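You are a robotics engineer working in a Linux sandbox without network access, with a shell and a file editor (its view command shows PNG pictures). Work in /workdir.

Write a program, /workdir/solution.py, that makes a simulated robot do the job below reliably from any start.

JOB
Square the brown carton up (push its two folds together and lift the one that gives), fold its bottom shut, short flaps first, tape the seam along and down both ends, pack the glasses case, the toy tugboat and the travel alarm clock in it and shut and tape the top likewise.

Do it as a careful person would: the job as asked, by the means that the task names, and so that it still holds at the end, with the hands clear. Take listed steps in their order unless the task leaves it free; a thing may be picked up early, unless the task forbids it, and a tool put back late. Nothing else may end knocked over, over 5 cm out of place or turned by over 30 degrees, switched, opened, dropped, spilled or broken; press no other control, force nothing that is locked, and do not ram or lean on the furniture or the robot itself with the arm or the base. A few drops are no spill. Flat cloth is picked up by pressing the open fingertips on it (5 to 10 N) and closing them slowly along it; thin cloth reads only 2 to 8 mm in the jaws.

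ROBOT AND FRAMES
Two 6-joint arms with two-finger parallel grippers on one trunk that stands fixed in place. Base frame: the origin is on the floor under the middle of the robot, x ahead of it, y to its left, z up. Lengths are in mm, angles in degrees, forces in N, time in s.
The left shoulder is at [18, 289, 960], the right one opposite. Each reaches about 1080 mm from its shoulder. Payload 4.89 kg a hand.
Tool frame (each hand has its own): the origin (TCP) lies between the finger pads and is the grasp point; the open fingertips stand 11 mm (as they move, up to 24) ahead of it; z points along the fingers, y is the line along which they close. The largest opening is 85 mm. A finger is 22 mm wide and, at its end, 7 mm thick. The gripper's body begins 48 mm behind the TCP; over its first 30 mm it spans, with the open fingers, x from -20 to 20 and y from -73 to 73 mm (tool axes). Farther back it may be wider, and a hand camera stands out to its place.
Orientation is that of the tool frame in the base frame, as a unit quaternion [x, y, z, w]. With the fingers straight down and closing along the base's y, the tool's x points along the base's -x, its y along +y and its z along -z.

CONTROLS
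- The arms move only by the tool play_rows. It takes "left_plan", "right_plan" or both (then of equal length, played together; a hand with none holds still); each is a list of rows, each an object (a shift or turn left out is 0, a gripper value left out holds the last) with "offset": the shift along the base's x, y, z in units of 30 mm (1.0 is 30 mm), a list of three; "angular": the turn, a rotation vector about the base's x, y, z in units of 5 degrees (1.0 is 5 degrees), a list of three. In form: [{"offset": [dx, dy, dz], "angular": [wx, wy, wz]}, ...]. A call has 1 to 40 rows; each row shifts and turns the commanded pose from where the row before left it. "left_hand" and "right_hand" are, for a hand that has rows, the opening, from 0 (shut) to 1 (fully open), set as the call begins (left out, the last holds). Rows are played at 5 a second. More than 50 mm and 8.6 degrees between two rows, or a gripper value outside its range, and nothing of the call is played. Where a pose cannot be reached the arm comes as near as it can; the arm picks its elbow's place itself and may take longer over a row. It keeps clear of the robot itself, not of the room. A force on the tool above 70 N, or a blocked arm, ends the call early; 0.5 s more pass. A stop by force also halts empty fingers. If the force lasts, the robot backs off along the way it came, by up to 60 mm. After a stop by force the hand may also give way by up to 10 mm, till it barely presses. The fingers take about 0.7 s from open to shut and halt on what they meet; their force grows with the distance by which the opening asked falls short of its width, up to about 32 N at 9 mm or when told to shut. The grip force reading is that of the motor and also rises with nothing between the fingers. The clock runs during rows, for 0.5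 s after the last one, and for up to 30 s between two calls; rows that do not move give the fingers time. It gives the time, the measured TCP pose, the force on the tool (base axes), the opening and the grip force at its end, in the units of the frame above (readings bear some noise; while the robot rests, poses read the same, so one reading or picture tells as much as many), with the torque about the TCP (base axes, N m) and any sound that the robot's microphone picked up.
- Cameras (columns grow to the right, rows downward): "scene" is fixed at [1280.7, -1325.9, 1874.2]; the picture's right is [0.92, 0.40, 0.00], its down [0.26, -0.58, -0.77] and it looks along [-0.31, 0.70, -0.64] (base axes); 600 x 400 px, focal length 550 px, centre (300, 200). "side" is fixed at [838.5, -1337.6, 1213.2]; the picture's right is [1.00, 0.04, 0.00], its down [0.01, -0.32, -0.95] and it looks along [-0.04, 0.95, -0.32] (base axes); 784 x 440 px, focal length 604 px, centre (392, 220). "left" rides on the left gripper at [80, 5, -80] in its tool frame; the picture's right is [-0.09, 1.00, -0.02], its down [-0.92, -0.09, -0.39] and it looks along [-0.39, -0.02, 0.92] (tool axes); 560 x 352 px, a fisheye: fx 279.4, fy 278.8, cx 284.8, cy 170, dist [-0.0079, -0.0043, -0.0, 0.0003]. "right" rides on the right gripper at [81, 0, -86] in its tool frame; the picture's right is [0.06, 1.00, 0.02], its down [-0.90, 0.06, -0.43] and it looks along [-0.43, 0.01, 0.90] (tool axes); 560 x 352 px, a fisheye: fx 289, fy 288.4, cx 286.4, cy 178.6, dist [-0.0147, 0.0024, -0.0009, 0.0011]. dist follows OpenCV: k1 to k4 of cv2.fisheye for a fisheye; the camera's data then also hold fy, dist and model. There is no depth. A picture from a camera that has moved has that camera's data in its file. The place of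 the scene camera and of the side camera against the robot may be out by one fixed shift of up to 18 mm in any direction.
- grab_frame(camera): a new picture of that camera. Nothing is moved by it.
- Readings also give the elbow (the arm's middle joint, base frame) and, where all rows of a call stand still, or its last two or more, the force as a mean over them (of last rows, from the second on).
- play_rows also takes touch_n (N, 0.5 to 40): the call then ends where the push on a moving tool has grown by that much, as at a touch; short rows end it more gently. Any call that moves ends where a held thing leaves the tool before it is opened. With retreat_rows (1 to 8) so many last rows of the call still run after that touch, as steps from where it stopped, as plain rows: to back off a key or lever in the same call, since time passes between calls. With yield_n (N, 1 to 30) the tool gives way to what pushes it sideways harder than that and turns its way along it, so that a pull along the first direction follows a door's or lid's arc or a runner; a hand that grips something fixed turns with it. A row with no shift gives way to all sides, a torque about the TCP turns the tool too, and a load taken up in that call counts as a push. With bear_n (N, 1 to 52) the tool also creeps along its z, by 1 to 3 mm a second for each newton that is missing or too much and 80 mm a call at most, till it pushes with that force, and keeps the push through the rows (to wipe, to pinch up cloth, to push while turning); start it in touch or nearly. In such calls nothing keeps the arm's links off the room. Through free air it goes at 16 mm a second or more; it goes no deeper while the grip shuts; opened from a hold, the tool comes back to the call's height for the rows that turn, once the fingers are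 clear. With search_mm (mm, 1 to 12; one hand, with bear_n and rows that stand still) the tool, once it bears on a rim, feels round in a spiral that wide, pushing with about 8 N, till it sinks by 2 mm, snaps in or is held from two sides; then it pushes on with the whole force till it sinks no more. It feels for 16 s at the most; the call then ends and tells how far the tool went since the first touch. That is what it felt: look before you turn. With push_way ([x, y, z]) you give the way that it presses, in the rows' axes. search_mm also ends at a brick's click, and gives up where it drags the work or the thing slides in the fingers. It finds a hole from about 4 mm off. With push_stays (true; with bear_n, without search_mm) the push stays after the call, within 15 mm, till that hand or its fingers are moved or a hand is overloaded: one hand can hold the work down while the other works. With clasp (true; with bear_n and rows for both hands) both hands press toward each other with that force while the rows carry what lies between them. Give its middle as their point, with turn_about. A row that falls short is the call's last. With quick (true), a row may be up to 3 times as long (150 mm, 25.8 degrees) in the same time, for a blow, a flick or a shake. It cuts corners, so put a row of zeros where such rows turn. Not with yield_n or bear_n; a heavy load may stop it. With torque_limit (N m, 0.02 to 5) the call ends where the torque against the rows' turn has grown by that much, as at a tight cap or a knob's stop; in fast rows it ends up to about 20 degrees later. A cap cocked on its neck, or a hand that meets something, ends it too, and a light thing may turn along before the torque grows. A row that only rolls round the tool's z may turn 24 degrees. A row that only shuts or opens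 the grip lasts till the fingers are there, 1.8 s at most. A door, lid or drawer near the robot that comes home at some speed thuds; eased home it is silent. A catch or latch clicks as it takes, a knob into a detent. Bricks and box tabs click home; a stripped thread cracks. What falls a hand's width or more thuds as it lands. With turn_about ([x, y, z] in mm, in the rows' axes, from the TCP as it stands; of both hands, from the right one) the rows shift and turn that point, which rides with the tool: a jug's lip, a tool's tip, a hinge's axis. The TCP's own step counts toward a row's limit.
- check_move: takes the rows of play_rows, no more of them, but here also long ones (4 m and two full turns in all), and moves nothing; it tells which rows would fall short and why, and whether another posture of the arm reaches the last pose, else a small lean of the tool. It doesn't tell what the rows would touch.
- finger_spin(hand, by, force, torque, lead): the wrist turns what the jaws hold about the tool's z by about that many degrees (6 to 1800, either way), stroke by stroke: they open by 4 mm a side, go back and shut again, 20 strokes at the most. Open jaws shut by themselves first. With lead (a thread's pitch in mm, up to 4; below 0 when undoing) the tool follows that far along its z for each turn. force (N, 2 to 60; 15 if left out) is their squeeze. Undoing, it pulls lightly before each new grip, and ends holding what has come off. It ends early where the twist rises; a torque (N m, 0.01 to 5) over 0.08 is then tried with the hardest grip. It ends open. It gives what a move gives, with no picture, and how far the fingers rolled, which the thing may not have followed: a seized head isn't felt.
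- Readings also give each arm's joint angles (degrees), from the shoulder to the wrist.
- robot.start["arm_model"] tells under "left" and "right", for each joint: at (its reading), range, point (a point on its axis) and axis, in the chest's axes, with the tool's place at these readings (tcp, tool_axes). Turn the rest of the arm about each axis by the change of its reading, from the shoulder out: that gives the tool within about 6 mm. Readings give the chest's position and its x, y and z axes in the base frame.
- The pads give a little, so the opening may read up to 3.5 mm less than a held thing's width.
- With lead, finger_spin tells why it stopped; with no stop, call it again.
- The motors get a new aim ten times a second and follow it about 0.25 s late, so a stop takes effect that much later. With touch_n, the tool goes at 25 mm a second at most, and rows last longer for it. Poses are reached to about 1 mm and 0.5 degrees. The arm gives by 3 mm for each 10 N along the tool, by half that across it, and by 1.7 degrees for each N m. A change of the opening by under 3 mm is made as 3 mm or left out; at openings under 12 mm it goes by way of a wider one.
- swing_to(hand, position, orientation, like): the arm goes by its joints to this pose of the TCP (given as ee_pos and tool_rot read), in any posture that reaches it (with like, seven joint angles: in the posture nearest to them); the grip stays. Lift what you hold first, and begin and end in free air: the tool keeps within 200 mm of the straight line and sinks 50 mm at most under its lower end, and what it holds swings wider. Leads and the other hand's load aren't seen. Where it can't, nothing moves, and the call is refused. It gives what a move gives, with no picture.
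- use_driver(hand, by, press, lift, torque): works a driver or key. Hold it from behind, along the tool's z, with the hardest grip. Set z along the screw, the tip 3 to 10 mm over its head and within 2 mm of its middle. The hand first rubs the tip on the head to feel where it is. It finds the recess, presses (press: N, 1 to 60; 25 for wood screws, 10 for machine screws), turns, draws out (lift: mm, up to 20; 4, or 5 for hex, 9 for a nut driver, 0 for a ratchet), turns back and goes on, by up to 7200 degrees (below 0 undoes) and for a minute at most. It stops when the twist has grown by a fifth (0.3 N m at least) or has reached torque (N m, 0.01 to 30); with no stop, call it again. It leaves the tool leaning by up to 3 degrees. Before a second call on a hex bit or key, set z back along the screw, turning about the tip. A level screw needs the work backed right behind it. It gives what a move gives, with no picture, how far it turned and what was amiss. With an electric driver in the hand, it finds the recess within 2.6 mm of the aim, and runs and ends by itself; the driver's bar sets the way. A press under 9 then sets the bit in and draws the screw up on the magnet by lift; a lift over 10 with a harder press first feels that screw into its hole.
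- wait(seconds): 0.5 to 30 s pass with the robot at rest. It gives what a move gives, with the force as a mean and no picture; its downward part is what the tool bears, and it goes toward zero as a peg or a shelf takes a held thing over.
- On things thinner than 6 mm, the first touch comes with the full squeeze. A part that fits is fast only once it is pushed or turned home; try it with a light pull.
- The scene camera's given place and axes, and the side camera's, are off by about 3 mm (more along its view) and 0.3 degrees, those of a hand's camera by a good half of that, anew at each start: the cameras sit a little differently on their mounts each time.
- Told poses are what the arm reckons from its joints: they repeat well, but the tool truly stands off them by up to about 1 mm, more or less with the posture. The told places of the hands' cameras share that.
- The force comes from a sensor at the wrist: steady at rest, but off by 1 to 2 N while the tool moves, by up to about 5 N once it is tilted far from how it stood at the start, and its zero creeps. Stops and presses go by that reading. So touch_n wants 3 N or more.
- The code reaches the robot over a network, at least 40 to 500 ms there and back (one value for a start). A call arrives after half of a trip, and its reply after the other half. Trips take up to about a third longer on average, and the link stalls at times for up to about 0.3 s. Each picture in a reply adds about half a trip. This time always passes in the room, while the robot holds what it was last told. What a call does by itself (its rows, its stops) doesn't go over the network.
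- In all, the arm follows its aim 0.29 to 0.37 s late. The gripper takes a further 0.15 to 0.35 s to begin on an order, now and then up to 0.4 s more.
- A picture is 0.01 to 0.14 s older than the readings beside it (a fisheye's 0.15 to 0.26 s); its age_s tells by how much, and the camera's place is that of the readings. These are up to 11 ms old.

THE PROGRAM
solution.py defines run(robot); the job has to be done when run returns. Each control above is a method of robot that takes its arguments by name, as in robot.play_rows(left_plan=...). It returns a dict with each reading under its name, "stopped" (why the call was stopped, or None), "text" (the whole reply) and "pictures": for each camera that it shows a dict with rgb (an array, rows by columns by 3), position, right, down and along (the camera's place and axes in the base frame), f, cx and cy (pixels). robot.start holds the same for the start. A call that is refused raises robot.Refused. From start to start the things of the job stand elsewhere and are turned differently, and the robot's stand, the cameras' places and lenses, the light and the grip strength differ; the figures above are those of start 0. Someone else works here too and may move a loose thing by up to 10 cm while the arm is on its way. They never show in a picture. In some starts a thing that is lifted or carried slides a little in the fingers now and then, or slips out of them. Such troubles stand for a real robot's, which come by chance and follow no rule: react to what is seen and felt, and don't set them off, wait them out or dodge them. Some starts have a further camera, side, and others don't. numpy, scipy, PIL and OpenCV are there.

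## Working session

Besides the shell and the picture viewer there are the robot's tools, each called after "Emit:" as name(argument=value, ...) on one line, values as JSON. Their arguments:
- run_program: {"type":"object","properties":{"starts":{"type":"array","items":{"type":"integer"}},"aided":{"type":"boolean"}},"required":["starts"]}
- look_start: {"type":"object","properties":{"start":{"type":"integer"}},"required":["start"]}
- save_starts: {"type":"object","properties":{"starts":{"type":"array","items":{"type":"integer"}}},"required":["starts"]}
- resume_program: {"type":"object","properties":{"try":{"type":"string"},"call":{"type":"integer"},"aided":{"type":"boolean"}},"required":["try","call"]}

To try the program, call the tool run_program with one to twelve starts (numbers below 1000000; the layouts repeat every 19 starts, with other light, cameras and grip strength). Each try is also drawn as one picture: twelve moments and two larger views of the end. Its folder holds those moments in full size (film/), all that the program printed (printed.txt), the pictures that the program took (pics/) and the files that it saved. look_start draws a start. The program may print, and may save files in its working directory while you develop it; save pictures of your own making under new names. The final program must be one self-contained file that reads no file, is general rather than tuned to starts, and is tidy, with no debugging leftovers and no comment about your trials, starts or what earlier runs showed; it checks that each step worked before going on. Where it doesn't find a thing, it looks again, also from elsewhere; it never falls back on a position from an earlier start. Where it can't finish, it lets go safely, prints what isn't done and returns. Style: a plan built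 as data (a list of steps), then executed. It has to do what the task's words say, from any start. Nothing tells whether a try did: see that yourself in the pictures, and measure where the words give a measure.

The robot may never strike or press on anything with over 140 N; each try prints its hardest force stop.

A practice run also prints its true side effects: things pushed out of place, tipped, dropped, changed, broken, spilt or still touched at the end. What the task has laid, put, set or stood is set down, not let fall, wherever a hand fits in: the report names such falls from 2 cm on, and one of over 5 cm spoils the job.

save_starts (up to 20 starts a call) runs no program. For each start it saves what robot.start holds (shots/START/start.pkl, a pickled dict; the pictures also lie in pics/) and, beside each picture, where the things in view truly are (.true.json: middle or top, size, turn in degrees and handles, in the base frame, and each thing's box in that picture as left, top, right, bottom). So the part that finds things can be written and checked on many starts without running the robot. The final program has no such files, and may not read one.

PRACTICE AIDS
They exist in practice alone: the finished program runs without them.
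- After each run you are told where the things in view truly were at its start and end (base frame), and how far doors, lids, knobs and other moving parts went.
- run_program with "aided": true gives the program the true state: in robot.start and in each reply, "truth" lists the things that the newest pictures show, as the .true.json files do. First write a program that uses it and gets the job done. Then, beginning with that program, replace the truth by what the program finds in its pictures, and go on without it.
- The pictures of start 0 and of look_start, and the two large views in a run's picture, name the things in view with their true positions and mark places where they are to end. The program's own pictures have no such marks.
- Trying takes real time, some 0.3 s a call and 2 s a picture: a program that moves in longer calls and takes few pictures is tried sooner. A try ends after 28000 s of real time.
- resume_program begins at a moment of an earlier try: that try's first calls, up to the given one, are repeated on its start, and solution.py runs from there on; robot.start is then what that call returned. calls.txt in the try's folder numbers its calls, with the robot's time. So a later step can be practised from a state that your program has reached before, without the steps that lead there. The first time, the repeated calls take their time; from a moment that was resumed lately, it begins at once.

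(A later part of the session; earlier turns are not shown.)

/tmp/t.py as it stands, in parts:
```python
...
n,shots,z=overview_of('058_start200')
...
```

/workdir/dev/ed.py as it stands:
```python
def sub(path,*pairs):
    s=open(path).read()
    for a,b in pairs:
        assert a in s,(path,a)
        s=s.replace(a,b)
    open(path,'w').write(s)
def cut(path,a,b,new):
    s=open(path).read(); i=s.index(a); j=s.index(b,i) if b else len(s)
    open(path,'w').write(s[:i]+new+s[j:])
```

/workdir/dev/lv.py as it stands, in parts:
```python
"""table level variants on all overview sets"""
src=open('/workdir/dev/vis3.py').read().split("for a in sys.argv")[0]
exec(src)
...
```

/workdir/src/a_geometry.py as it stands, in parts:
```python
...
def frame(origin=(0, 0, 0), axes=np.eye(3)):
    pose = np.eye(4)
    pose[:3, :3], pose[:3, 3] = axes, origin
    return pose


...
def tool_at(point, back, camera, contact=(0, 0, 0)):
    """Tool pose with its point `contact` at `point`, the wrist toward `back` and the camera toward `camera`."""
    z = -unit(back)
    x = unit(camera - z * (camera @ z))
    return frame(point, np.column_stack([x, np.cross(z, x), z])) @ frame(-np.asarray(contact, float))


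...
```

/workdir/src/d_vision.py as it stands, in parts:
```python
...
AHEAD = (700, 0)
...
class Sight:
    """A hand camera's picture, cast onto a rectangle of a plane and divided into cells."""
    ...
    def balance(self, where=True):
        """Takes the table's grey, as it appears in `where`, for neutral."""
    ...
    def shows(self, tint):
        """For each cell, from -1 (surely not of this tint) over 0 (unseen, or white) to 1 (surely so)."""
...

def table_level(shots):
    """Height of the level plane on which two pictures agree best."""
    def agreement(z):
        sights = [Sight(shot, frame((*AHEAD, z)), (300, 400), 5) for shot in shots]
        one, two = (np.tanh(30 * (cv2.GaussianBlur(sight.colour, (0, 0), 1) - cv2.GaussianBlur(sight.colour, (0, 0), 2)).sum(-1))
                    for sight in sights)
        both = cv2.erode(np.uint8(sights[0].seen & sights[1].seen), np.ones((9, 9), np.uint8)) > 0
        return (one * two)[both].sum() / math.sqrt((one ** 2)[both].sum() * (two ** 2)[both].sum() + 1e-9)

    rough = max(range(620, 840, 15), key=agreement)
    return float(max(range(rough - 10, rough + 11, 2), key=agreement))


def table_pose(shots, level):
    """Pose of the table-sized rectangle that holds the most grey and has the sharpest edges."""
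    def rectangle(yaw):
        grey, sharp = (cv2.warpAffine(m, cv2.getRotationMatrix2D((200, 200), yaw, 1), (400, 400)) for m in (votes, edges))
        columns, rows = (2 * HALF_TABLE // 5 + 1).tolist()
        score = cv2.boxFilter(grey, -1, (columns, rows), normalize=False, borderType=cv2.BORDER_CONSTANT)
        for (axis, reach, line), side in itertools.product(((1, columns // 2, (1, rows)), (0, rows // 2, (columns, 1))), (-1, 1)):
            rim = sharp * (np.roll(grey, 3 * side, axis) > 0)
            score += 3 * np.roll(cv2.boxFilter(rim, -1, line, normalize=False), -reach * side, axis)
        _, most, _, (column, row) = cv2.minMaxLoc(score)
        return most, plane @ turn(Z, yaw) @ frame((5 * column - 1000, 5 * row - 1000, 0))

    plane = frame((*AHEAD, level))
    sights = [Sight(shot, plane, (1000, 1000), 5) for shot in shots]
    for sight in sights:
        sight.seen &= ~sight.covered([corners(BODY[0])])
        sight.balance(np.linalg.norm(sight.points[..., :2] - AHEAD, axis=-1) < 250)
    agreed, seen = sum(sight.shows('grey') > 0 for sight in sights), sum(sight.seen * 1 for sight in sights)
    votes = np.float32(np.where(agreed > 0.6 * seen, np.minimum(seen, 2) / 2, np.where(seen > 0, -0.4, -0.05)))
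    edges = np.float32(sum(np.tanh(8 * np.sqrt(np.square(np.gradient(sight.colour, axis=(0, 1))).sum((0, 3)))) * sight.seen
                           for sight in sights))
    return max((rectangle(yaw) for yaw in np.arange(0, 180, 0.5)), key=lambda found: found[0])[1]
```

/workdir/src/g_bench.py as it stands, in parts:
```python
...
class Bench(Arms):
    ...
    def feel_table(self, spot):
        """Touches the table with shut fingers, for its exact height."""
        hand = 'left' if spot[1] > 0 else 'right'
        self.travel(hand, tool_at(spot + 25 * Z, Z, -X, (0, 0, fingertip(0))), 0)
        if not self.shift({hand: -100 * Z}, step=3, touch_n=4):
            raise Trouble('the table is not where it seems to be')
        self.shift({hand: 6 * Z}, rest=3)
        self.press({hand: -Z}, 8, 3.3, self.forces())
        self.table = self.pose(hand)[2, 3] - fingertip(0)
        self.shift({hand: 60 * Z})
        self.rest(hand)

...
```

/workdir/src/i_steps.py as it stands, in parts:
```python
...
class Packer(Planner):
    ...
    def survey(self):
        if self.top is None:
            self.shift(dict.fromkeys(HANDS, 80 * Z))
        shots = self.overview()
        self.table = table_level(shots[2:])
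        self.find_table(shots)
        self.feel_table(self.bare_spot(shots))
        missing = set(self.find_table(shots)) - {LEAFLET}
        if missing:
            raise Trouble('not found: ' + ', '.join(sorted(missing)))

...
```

```bash
cd /workdir && python3 - <<'EOF'
import sys; sys.path.insert(0,'dev')
from ed import *
s=open('src/d_vision.py').read()
a=s.index('def table_level'); b=s.index('def table_pose')
s=s[:a]+'''def table_level(shots):
    """Height of the level plane on which the pictures agree best about the outline of the flat carton."""
    def outline(shot, z):
        sight, brush = Sight(shot, frame((*AHEAD, z)), (450, 600), 6), np.ones((15, 15), np.uint8)
        sight.balance(np.linalg.norm(sight.points[..., :2] - AHEAD, axis=-1) < 250)
        brown = cv2.morphologyEx(np.float32(sight.shows('brown') > 0), cv2.MORPH_OPEN, brush)
        return np.dstack(np.gradient(cv2.GaussianBlur(brown, (0, 0), 2))), cv2.erode(np.uint8(sight.seen), brush) > 0

    def agreement(z):
        pairs = itertools.combinations([outline(shot, z) for shot in shots], 2)
        one, two = np.hstack([(a[in_a & in_b], b[in_a & in_b]) for (a, in_a), (b, in_b) in pairs])
        return (one * two).sum() / math.sqrt((one ** 2).sum() * (two ** 2).sum() + 1)

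    rough = max(range(620, 840, 15), key=agreement)
    return float(max(range(rough - 9, rough + 10, 3), key=agreement))


'''+s[b:]
open('src/d_vision.py','w').write(s)
sub('src/i_steps.py',("table_level(shots[2:])","table_level(shots)"))
sub('dev/vis3.py',("table_level(shots[2:])","table_level(shots)"))
sub('src/g_bench.py',("tool_at(spot + 25 * Z, Z","tool_at(spot + 35 * Z, Z"),("{hand: -100 * Z}, step=3","{hand: -110 * Z}, step=3"))
EOF
cat tmp/sets.txt | L=1 OMP_NUM_THREADS=1 xargs -n28 -P2 python3 dev/vis3.py | sort | cut -c1-150
```

```text
040_start0 dz-3 | T 5,0 0 . . . . . .
046_start2 dz-0 | T -5,0 0 . . . . . .
046_start9 dz+5 | T -4,-2 -0 . . . . . .
049_start1 dz-10 | T -5,0 0 . . . . . cloc 0.81 0/-10
049_start6 dz+3 | T 0,2 0 . . . . . .
049_start8 dz+0 | T 0,-5 0 . . . . . .
050_start10 dz+2 | T 0,2 0 . . . . . .
050_start12 dz+1 | T -5,3 0 . . . . . .
050_start13 dz-2 | T -5,-5 0 . . . . . .
050_start14 dz+7 | T 5,0 1 leaf 0.50 10/-1 gun 0.57 15/1 . . . .
050_start18 dz-1 | T 0,5 0 . . . . . .
050_start3 dz+7 | T 5,1 0 . . . . . .
050_start4 dz-2 | T 10,-2 0 leaf* 0.59 5/-1 . . . . .
050_start5 dz+6 | T -10,3 0 . . . . . .
051_start11 dz-12 | T 12,-1 -0 . gun 0.69 14/2 cart 0.60 9/1 . . .
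051_start12 dz+1 | T -5,3 0 . . . . . .
051_start14 dz+4 | T 5,0 1 leaf 0.60 10/-1 gun 0.67 11/1 . . . .
051_start16 dz-2 | T 1,-1 -0 leaf* 0.78 11/-0 . . . . cloc 0.72 1/10
051_start18 dz+2 | T 4,7 0 . . . . . .
051_start3 dz+7 | T 5,1 0 . . . . . .
052_start7 dz+8 | T -11,0 0 . gun 0.67 15/1 . . . .
057_start11 dz-8 | T 7,-1 -0 . gun 0.75 10/2 . . . .
057_start16 dz+4 | T 1,-1 -0 . . . . . .
057_start17 dz+1 | T -5,-8 0 . . . . . .
057_start7 dz+14 | T -25,2 0 . gun 0.62 23/2 . . . .
058_start200 dz+1 | T 5,-3 0 . . . . . .
058_start201 dz-3 | T -2,1 0 . . . . . .
058_start202 dz+12 | T 0,1 0 . gun 0.86 13/1 . . . .
058_start203 dz+5 | T -10,5 0 . . . . . .
058_start204 dz+1 | T 0,0 1 . . . . . .
058_start205 dz+6 | T -5,2 0 . . . . . .
058_start206 dz+5 | T -4,-1 -0 . . . . . .
058_start207 dz-2 | T -4,-0 -0 . . . . . .
058_start208 dz-5 | T 1,3 -0 . . . . . .
058_start209 dz-7 | T 5,5 0 . . . . . .
058_start210 dz-1 | T -4,-3 -0 . . . . . cloc 0.78 3/-12
058_start211 dz+8 | T -10,3 0 . . . . . .
100 dz-1 | T 0,3 0 . . . . . .
101 dz+6 | T -1,0 0 . gun 0.62 8/-1 . . tugb 0.59 5/-2 .
103 dz+5 | T 0,-5 0 . . . . . .
104 dz-1 | T -0,0 0 . . . . . .
105 dz-8 | T 0,2 0 leaf 0.61 7/-1 . . . . .
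106 dz+0 | T 0,-0 0 . . . . . .
107 dz+4 | T 0,3 0 . . . . . .
108 dz+7 | T -6,2 -0 . . . . . .
109 dz+1 | T -0,5 1 . . . . . .
110 dz+8 | T -10,-3 0 leaf 0.82 12/1 . . . . .
111 dz-2 | T 0,2 0 . . . . . .
112 dz-2 | T 1,-0 -0 . gun 0.84 12/0 . . . .
113 dz+7 | T -4,-2 -0 . . . . . .
7 dz+8 | T -11,0 0 . gun 0.70 15/1 . . . .
95 dz+2 | T 0,0 0 . . . . . .
96 dz+4 | T -0,0 0 . . . . . .
97 dz+3 | T -10,0 0 . . . . . .
98 dz+6 | T 5,0 1 . . . . . .
99 dz-3 | T 10,-2 0 leaf* 0.55 3/-2 . . case 0.61 3/2 . .
```

```bash
cd /workdir && python3 dev/ends.py 058 && cat dev/ends.py
```

```text
import sys,glob
from PIL import Image, ImageDraw
fs=[f for a in sys.argv[1:] for f in sorted(glob.glob('/workdir/runs/%s*/film.png'%a))]
W,H=768,240; im=Image.new('RGB',(2*W,H*((len(fs)+1)//2)))
for i,f in enumerate(fs):
    p=Image.open(f).convert('RGB'); p=p.crop((0,600,1280,1000)).resize((W,H),Image.LANCZOS); ImageDraw.Draw(p).text((3,3),f.split('/')[-2],fill='yellow'); im.paste(p,(W*(i%2),H*(i//2)))
im.save('/tmp/a.png')
```

View /tmp/a.png

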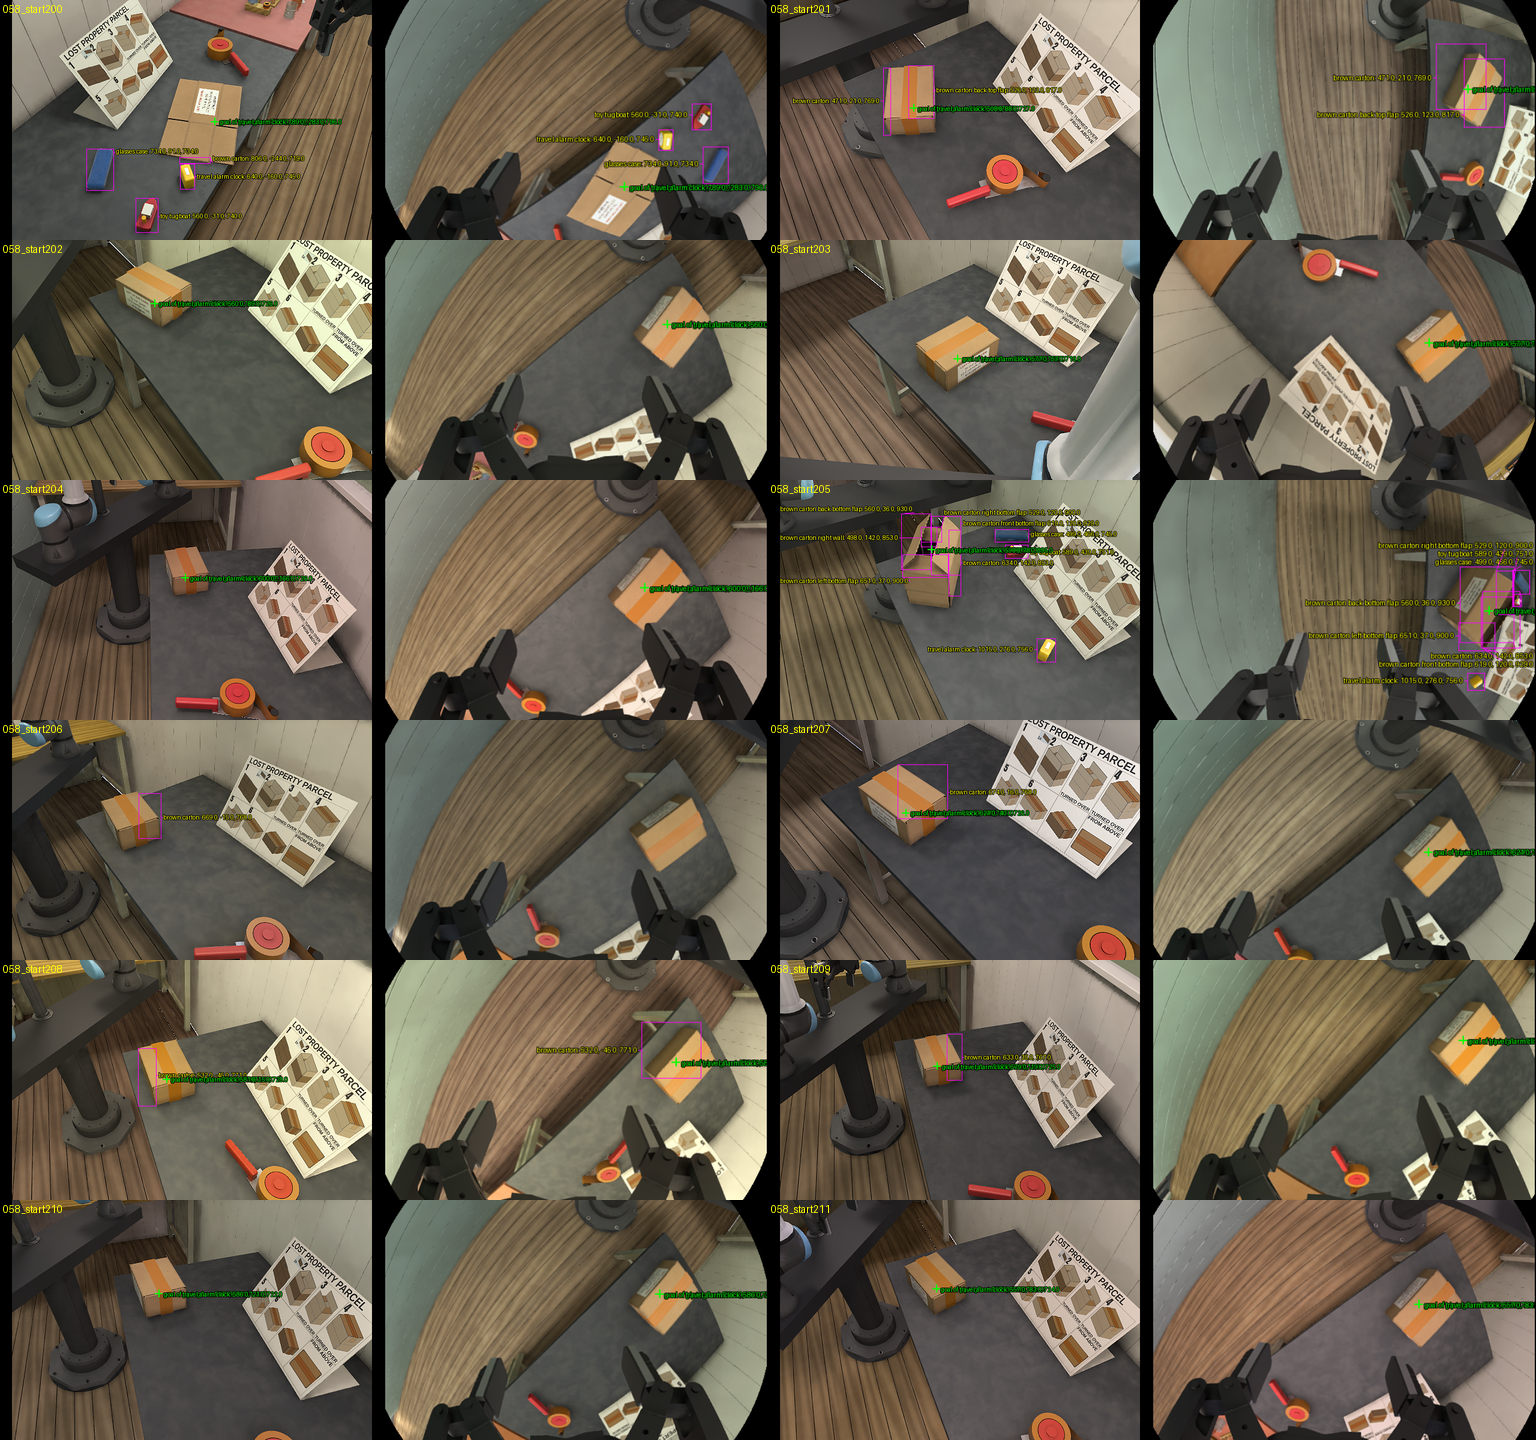

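```bash
cd /workdir && cat src/f_moves.py src/h_worker.py
```

```text
# ---------------------------------------------------------------- manoeuvres: lists of moves in a thing's frame

Move = collections.namedtuple('Move', 'kind ways options')
LEG = 47


def move(kind, *moments, **options):
    """A move through moments, each of which gives poses by hand. `kind` names the method of Worker that makes it."""
    return Move(kind, {hand: [moment[hand] for moment in moments] for hand in (moments[0] if moments else ())}, options)


def within(place, moves):
    return [each._replace(ways={hand: [place @ pose for pose in way] for hand, way in each.ways.items()}) for each in moves]


def together(one, two):
    return [a._replace(ways={**a.ways, **b.ways}) for a, b in zip(one, two)]


def grip_on(shape, along, lean, camera):
    """A grip across a thing's y axis; the hand leans toward the thing's +x, and the camera is on that (+1) side or not."""
    point = (along, -16, 32) if shape.name == GUN else (along, 0, max(31, shape.bounds[2][1] - 16))
    return tool_at(point, leaning(X, lean), camera * X)


def using_grips(shape):
    """The hands and grips with which a thing can be put to its use."""
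    if shape.name == GUN:
        return [('right', GUN_GRIP)]
    along, lean = {CASE: (-10, -10), BOAT: (0, -10), CLOCK: (0, 25)}[shape.name]
    return [(hand, grip_on(shape, along * camera, lean * camera, camera)) for hand in HANDS for camera in (1, -1)]


def slipped(grip, x, y, sag):
    """Where the gun is, in the frame in which it was taken, after it has slid and sagged in the jaws."""
    return moved(turn_about(grip[:3, 3], Y, sag), (x, y, 0))


def made_up(grip, slide, sag):
    """The grip that puts the roller of a gun that has slipped where it belongs."""
    return turn_about(ROLLER, Y, 0.35 * sag) @ inv(slipped(grip, slide, 0, sag)) @ grip


def carrying_grips(shape):
    """The hands and grips with which a thing can be carried: plain ones, then those for tight corners."""
    spare = shape.bounds[0][1] - 32
    plain, tight = [(0, 0, lean) for lean in (0, -25, 25)], [(90, 0, lean) for lean in (0, -30, 30)]
    if shape.name == GUN:
        plain, tight = [(0, -60, lean) for lean in (0, -25, -50)], [(0, -60, 25)]
    elif spare > 0:
        tight = [(0, side * spare / 2, side * lean) for side in (-1, 1) for lean in (20, 42)]
    return [[(hand, turn(Z, yaw) @ grip_on(shape, along, lean, camera))
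             for hand in HANDS for yaw, along, lean in kind for camera in (1, -1)] for kind in (plain, tight)]


def grip_width(shape, grip):
    return 22 if shape.name == GUN else np.ptp(shape.bounds, axis=1) @ np.abs(grip[:3, 1])


def holding(kind, shape, hand, grip):
    load = np.column_stack([apply(inv(grip), shape.balls[:, :3]), shape.balls[:, 3]])
    return move(kind, hand=hand, width=grip_width(shape, grip), load=load)


def picking(shape, hand, grip):
    return [move('fly', {hand: moved(grip, 75 * Z)}, opening=grip_width(shape, grip) + 22),
            move('verify', name=shape.name, hands=[hand]),
            move('creep', {hand: grip}),
            move('verify', name=shape.name, hands=[hand]),
            holding('take', shape, hand, grip),
            move('glide', {hand: moved(grip, 75 * Z)})]


def putting(shape, hand, grip):
    return [holding('hold', shape, hand, grip),
            move('fly', {hand: moved(grip, (120 if shape.name == GUN else 75) * Z)}),
            move('land', {hand: grip}),
            move('release', hand=hand, opening=grip_width(shape, grip) + 22),
            move('glide', {hand: moved(grip, 75 * Z)})]


def borrowing(shape, hand, grip):
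    return picking(shape, hand, grip) + putting(shape, hand, grip)


def dragging(name, hand, touch, force, places, **options):
    """Fingertips press on a thing's top and take it along over the table, through poses given in its own frame."""
    return [move('fly', {hand: moved(touch @ frame(-30 * Z), 35 * Z)}, **options),
            move('verify', name=name, hands=[hand]),
            move('feel', {hand: moved(touch, 5 * Z)}, {hand: moved(touch, -force / 2.5 * Z)}, force=force, stiffness=3),
            move('glide', *[{hand: place @ moved(touch, -force / 2.5 * Z)} for place in places], step=8),
            move('glide', {hand: places[-1] @ moved(touch, 60 * Z)})]


def fingering(name, hand, touch, pull):
    return dragging(name, hand, touch, 19 if name == GUN else 5, [pull], opening=0)


def raking(name, hand, touch, pull):
    """The far end of the glasses case, held on edge, stands in for a fingertip."""
    return [holding('hold', GLASSES_CASE, hand, RAKE_GRIP)] + dragging(name, hand, touch, 8, [pull])


def purchases(means, shape, home):
    """The points of its top by which a thing can be drawn toward `home` without tipping."""
    if shape.name != GUN:
        return [shape.bounds[2][1] * Z]
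    hub, handle_end = np.array([38, 10, 56]), np.array([-138, -16, 47])
    if means is raking:
        return [hub - beyond * home for beyond in (25, 20, 15)]
    return [handle_end, hub + 10 * home, hub + 20 * home]


def squaring(lifter):
    """Pushes the flat carton's folds together, raises the one at +x and bends the walls well past square."""
    def hold(push, lean=0):
        return tool_at((push - 185, 0, 1 + 22 * sin(lean)), leaning(-X, lean), -X, (-11, 0, 21))

    def lift(angle, push=0):
        lean, up = np.interp(angle, [40, 90], [0, -15]), np.interp(angle, [10, 50], [7.7, 20])
        radius, up = (np.interp(angle, [108, 125], [130, 112]), 0) if angle > 90 - lean else (150, up)
        point = (35 + radius * cos(angle) + 3.5 * sin(angle) - push, 0,
                 3.5 + radius * sin(angle) - 3.5 * cos(angle) * min(1, angle / 40))
        return tool_at(point, leaning(X, lean), X, (-11, 0, 21 - up))

    def both(angle, push, z=0):
        return {holder: moved(hold(push, np.interp(angle, [20, 80], [0, 35])), z * Z),
                lifter: moved(lift(angle, push * (angle <= 20)), z * Z)}

    holder = OTHER[lifter]
    rise = [(3, 8), (4, 8), (6, 8), (8, 7.2), (10, 5.6), (13, 4), (16, 2.8), (20, 1.6)] + [(a, 2) for a in range(25, 111, 5)]
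    return [move('fly', both(2, -14, 60), opening=51),
            move('verify', name=CARTON, hands=HANDS),
            move('glide', both(2, -14), step=10),
            move('feel', both(2, 2), both(2, 8), force=40, stiffness=6.6),
            move('glide', *[both(*each) for each in rise]),
            move('glide', {holder: moved(hold(-30, 35), 3 * Z)}, {holder: moved(hold(-60, 30), 100 * Z)},
                 {holder: moved(hold(-60, 10), 170 * Z)}),
            move('bear', *[{lifter: lift(angle)} for angle in range(115, 146, 5)], force=12),
            move('dwell', seconds=4),
            move('glide', *[{lifter: lift(angle)} for angle in range(125, 64, -10)], {lifter: moved(lift(65), (45, 0, 60))})]


def turning(hand, before, after, degrees, lean, bias, goal=np.eye(4)):
    """One hand's share in clasping the carton by its ends and rolling it over, its middle from height `before` to `after`."""
    def clasp(place, height, share, gap):
        pose = tool_at(out * (HALF_LENGTH + gap), leaning(out, lean), camera * Z, (11 * camera, 0, 21))
        return {hand: place @ frame(height * Z) @ turn(X, bias + (share - 0.5) * degrees) @ pose}

    start, aloft = np.eye(4), 168 if degrees else before + 20
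    out, camera = MIRROR[hand] * X, 1 if lean > 42 else -1
    return [move('fly', clasp(start, before + 30, 0, 50), opening=51),
            move('verify', name=CARTON, hands=HANDS),
            move('glide', clasp(start, before, 0, 40)),
            move('feel', clasp(start, before, 0, 1), clasp(start, before, 0, -4), force=12, stiffness=3.5, step=7),
            move('glide', clasp(start, aloft, 0, -4),
                 *[clasp(place, aloft, (k + 1) / 15, -4) for k, place in enumerate(between(start, goal, 15))]),
            move('glide', clasp(goal, after + 1, 1, -4), step=10),
            move('glide', clasp(goal, after + 1, 1, 15), step=5),
            move('glide', clasp(goal, after + 30, 1, 35))]


def folding_short(middle):
    """Bends both short flaps far in, so that they stay nearly shut."""
    def on_flaps(angle, off=0, up=0):
        poses = {}
        for hand, side in MIRROR.items():
            out = side * X
            point = out * 112 + Z * (middle + 44 + up) + leaning(-out, angle) * 55 + leaning(out, 90 - angle) * (2 + off)
            poses[hand] = tool_at(point, leaning(out, 20), out, (np.interp(angle, [40, 100], [-11, 11]), 0, 24.5))
        return poses

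    return [move('fly', on_flaps(0, 25, 60), opening=0),
            move('verify', name=CARTON, hands=HANDS),
            move('glide', on_flaps(0, 25), *[on_flaps(angle) for angle in np.linspace(0, 124, 14)], step=12),
            move('dwell', seconds=5, bearing=dict.fromkeys(HANDS, 1)),
            move('glide', on_flaps(100), on_flaps(80), on_flaps(60), on_flaps(30, 0, 90))]


def folding_long(middle, hand, side):
    """Folds a long flap by bearing on its edge, which doesn't push the carton away."""
    def on_edge(angle, up=0):
        point = out * 76.75 + Z * (middle + 48 + 1.75 * sin(angle) + up) + leaning(-out, angle) * np.interp(angle, [15, 35], [72, 76])
        contact = np.interp(angle, [20, 75], [-2, -5]), 0, 21
        return {hand: tool_at(point, leaning(out, np.interp(angle, [30, 75], [15, 26])), out, contact)}

    out = side * Y
    return [move('fly', on_edge(0, 40), opening=51),
            move('glide', on_edge(0, 10)),
            move('creep', *[on_edge(angle) for angle in range(0, 76, 5)], force=25),
            move('dwell', seconds=5, bearing={hand: 2.5}),
            move('glide', on_edge(60, 3), on_edge(45, 3), on_edge(30, 3), on_edge(20, 70), on_edge(-25, 110))]


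def folding_first(middle, hand, side):
    """Folds a long flap while the other hand keeps the short ones down."""
    weight = tool_at(Z * (middle + 44) - 41 * side * Y, leaning(-side * Y, 14), -side * Y, (11, 0, 11))
    down, up = {OTHER[hand]: weight}, {OTHER[hand]: moved(weight, (0, 10 * side, 115))}
    return [move('fly', up, opening=STROKE),
            move('creep', down, force=15),
            *folding_long(middle, hand, side),
            move('glide', up)]


def taping(middle, grip, along, lean, twist):
    """The left hand keeps the flaps down while the gun rolls up one end, along the seam and down the other end."""
    def gun(x, z, pitch):
        nose = X * cos(pitch) - Z * sin(pitch)
        return {'right': frame((x, 0, z), np.column_stack([nose, np.cross(Y, nose), Y])) @ frame(-ROLLER) @ grip}

    def astride(z):
        return {'left': tool_at((70, 0, z), leaning(X, 24), X, (11, 0, 11))}

    def beside(z):
        camera = 1 if lean < 40 else -1
        return {'left': placed(along, -66, z, twist - 90) @ tool_at(0 * Z, leaning(X, lean), camera * X, (11 * camera, 0, 22.5))}

    return within(placed(0, 0, middle + HALF_HEIGHT, 180), [
        holding('hold', TAPE_GUN, 'right', grip),
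        move('fly', astride(95), opening=STROKE),
        move('verify', name=CARTON, hands=['left']),
        move('feel', astride(40), astride(0), astride(-2), force=16, stiffness=3),
        move('fly', gun(-185, -30, 72)),
        move('gauge', hand='right', grip=grip),
        move('roll', gun(-140, -LEG, 72), *[gun(-126, z, 72) for z in np.linspace(-LEG, -7, 4)], force=5.6, stiffness=0.6),
        move('hear', sound='rip'),
        move('glide', gun(-129, -7, 75), gun(-129, 3, 85), gun(-124, 12, 92), gun(-114, 16, 100), step=5),
        move('roll', gun(-104, 17, 108), *[gun(x, 12, 108) for x in np.linspace(-104, -25, 4)], force=7.5, stiffness=2.3),
        move('glide', astride(50)),
        move('fly', beside(55), opening=40),
        move('feel', beside(4), beside(-3), force=14, stiffness=3),
        move('roll', gun(-25, 14, 108), *[gun(x, 12, 108) for x in np.linspace(-25, 106, 5)], force=7.5, stiffness=2.3),
        move('glide', gun(106, 15, 112), gun(116, 16, 124), gun(126, 11, 134), gun(131, 1, 141), step=5),
        move('roll', gun(131, -8, 141), *[gun(126, z, 141) for z in np.linspace(-8, -LEG, 4)], force=5.6, stiffness=0.7),
        move('glide', gun(120, -LEG, 124), step=5),
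        move('hear', sound='snap'),
        move('glide', gun(150, 8 - LEG, 124), gun(175, 10, 120)),
        move('glide', beside(60))])


def tapings(middle):
    """For planning: each way to tape, every move made once with the gun sitting true and once with it sagged."""
    return [list(itertools.chain(*zip(*[taping(middle, made_up(GUN_GRIP, 0, sag), *weight) for sag in (0, 8)]))) for weight in WEIGHTS]


def packing(shape, hand, grip):
    """Lowers a thing to its place on the carton's floor; the hand is tilted so that it fits between the flaps."""
    x, y, tilt = {CASE: (-15, -26, -18), BOAT: (-15, 26, 18), CLOCK: (91 - shape.bounds[0][1] / 2, 0, 0)}[shape.name]
    height = 8 + grip[2, 3] * cos(tilt) + grip_width(shape, grip) / 2 * abs(sin(tilt))
    pose = frame((x, y, height)) @ turn(X, tilt) @ turn(Z, 180 * (grip[0, 0] > 0)) @ frame(axes=grip[:3, :3])
    return [holding('hold', shape, hand, grip),
            move('fly', {hand: moved(pose, 205 * Z)}),
            move('verify', name=CARTON, hands=[hand]),
            move('land', {hand: pose}),
            holding('hold', shape, hand, grip),
            move('release', hand=hand, opening=grip_width(shape, grip) + 8),
            move('glide', {hand: pose @ frame(-25 * Z)}, {hand: moved(pose, 205 * Z)}, step=12)]


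GUN_GRIP = grip_on(TAPE_GUN, -54, -37, 1)
RAKE_GRIP = tool_at((-54, 0, 26), leaning(X, -50), X)

# The variants among which the roomiest is chosen.
CLASPS = list(itertools.product((55, 45, 65, 28, 36), (0, 15, -15, 30)))
WEIGHTS = [(0, 30, 20), (0, 50, 20), (50, 55, 0)]
SLANTS = {fingering: [tool_at(0 * Z, leaning(X, lean), Z) @ turn(Z, roll) @ frame((9, -roll / 4, -22))
                      for lean in range(21, 72, 3) for roll in (0, -20, 20)],
          raking: [turn(Y, pitch) @ turn(X, -roll * side) @ frame((-66, -24 * side, 12 * cos(roll) - 16)) @ RAKE_GRIP
                   for roll in (78, 65) for pitch in range(28, 15, -3) for side in (-1, 1)]}
FOLDS = list(itertools.product(HANDS, (1, -1)))


# ---------------------------------------------------------------- judging and making manoeuvres

AMPLE = 25.0


def postures(places, moves):
    """Runs through a manoeuvre in many frames at once; yields hand, joints, riding spheres and whether it flew there."""
    opening, load = dict.fromkeys(HANDS, STROKE), dict.fromkeys(HANDS, NOTHING)
    for kind, ways, options in moves:
        for hand in [options['hand']] if 'hand' in options else ways:
            opening[hand] = options.get('opening', options.get('width', opening[hand]))
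            load[hand] = NOTHING if kind == 'release' else options.get('load', load[hand])
        for moment in list(zip(*ways.values()))[::-3][::-1]:
            yield kind == 'fly', {hand: (joints_for(hand, places @ pose), np.vstack([hand_balls(opening[hand]), load[hand]]))
                                  for hand, pose in zip(ways, moment)}


def reach_room(places, moves):
    """For each frame, the degrees left to the joints' limits all through a manoeuvre."""
    room, last = np.full(len(places), AMPLE), {}
    for flown, moment in postures(places, moves):
        for hand, (q, _) in moment.items():
            jump = 0 if flown else np.nan_to_num(np.abs(q - last[hand]).max(-1))
            room, last[hand] = np.min([room, joint_room(q), 100 - jump + 0 * room], 0), q
    return room


class Worker(Bench):
    """Makes manoeuvres. Each kind of move is a method that takes the hands' ways in the base frame."""

    def __init__(self, robot):
        super().__init__(robot)
        self.offset, self.slip, self.zero = {}, {}, self.forces()

    def room(self, places, moves, skip, body=None, extra=()):
        """For each frame, the least room (mm or degrees) that the arms have in a manoeuvre around `body`."""
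        room = reach_room(places, moves)
        kept, balls = room > 0, {}
        for _, moment in postures(places[kept], moves) if kept.any() else ():
            balls.update({hand: arm_balls(hand, *posture) for hand, posture in moment.items()})
            gaps = [room[kept]] + ([link_gap(*balls.values())] if len(balls) == 2 else [])
            for hand in moment:
                centres, radii = part(balls[hand], LINKS)
                gaps += [own_gap(balls[hand]), (centres[..., 2] - radii).min(-1) - self.table]
                gaps += [box_gap(part(balls[hand], MOVING), box) for box in [*self.boxes(skip), *extra]]
                if body:
                    local = (centres - places[kept, None, :3, 3]) @ places[kept, :3, :3]
                    gaps.append(box_gap((local, radii), box_around(np.eye(4), body.bounds)))
            room[kept] = np.min(gaps, 0)
        return room

    def best(self, place, variants, skip, body=None, least=0):
        """The first variant of a manoeuvre that has ample room in one frame, or else the one with most room."""
        chosen = None
        for moves in variants:
            room = self.room(place[None], moves, skip, body)[0] if least < AMPLE else least
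            if room > least:
                chosen, least = moves, room
        if chosen is None:
            raise Trouble('the arms have no room for this')
        return chosen

    def perform(self, place, moves):
        moves = within(place, moves)
        first = next(hand for each in moves for hand in each.ways)
        self.make_way(first, [pose for each in moves for pose in each.ways.get(first, [])])
        self.sounds, self.offset, self.slip = [], dict.fromkeys(HANDS, 0 * Z), dict.fromkeys(HANDS, np.eye(4))
        for kind, ways, options in moves:
            if kind == 'fly':
                self.offset.update(dict.fromkeys(ways, 0 * Z))
            ways = {hand: [moved(pose @ self.slip[hand], self.offset[hand]) for pose in way] for hand, way in ways.items()}
            getattr(self, kind)(ways, **options)
            trace(self, place, kind, ways)  # DEBUG

    def fly(self, ways, opening=None):
        for hand, (pose,) in ways.items():
            self.travel(hand, pose, opening)
        self.wait(0.5)
        self.zero.update({hand: self.force(hand) for hand in ways})

    def glide(self, ways, step=20):
        self.play(ways, step, rest=3)

    def feel(self, ways, force, stiffness, step=10):
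        """Goes toward the last pose as far as it takes to push with that force; later poses are shifted alike."""
        zero = self.forces()
        self.glide({hand: way[:-1] for hand, way in ways.items()}, step)
        self.press({hand: unit((way[-1] - way[-2])[:3, 3]) for hand, way in ways.items()}, force, stiffness, zero)
        for hand, way in ways.items():
            self.offset[hand] = self.offset[hand] + (self.aim[hand] - way[-1])[:3, 3]

    def roll(self, ways, force, stiffness):
        """Comes down on a surface from the first pose, and keeps pressing on it through the others."""
        (hand, (clear, *way)), = ways.items()
        self.glide({hand: [clear]}, 8)
        zero, toward, depth = self.forces(), unit((way[0] - clear)[:3, 3]), 0
        for pose in way:
            self.glide({hand: [moved(pose, depth * toward)]}, 7)
            self.press({hand: toward}, force, stiffness, zero)
            depth = (self.aim[hand] - pose)[:3, 3] @ toward
        self.offset[hand] = self.offset[hand] + (depth - force / stiffness) * toward

    def creep(self, ways, force=6):
        if self.play(ways, 5, rest=3, touch_n=force):
            raise Trouble('something is in the way of the %s hand' % ' or the '.join(ways))

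    def bear(self, ways, force):
        self.play(ways, 2.5, rest=3, touch_n=force)

    def land(self, ways):
        (hand, (pose,)), = ways.items()
        touched = self.play({hand: moved(pose, 15 * Z)}, 5, touch_n=10) or self.play({hand: moved(pose, -15 * Z)}, 1.2, touch_n=4)
        if not touched or distance(self.aim[hand], pose)[0] > 35:
            raise Trouble('the %s hand cannot set its load down' % hand)

    def dwell(self, _, seconds, bearing=None):
        self.wait(seconds)
        for hand, force in (bearing or {}).items():
            if np.linalg.norm(self.force(hand) - self.zero[hand]) < force:
                raise Trouble('the %s hand has missed its flap' % hand)

    def hear(self, _, sound):
        if sound not in ' '.join(self.sounds):
            raise Trouble('the tape was not heard to ' + sound)

    def take(self, _, hand, width, load):
        self.grip(hand, 0)
        self.hold(_, hand, width, load)

    def hold(self, _, hand, width, load):
        if not 0.6 * width < self.opening(hand) < width + 8:
            raise Trouble('the %s hand does not hold what it should' % hand)
        self.load[hand] = load

    def gauge(self, _, hand, grip):
        """Sees from its hub how far the gun has slid and sagged in the jaws; later poses make up for that."""
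        gun = self.pose(hand) @ inv(grip)
        sight = Sight((self.shot(hand)[0], (NOTHING[:, :3], NOTHING[:, 3])), gun @ frame((30, 5, 55)), (55, 55), 0.7)
        sight.colour -= math.log(255)
        found = fit([sight], 'red', [HUB], [(0, 0, sag) for sag in (0, 8, 16)], lambda *slip: gun @ slipped(grip, *slip))
        change = inv(gun) @ found.pose
        x, sag = (change @ grip - grip)[0, 3], math.degrees(math.asin(change[0, 2]))
        print('  gauge %.1f %.1f q%.2f' % (x, sag, found.quality))  # DEBUG
        if found.quality < 0.4 or abs(x) > 20 or abs(sag) > 16:
            raise Trouble('the tape gun sits askew in the hand')
        self.slip[hand] = inv(grip) @ made_up(grip, x, sag)

    def release(self, _, hand, opening):
        self.load[hand] = NOTHING
        self.grip(hand, opening)

    def verify(self, _, name, hands):
        """Makes sure, from where the hands hover, that a thing still is where it was seen."""
        sights = [self.sight(self.shot(hand), self.others(name)) for hand in hands]
        shape = self.shapes[name]
        misfit = doubt(sights, shape.tint, [apply(self.places[name], body) for body in shape.bodies])
        print('  verify %s %.2f' % (name, misfit))  # DEBUG
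        if misfit > self.doubts.get(name, 0.15) + 0.2:
            self.doubts[name] = misfit
            raise Trouble('the %s has moved' % name)
```

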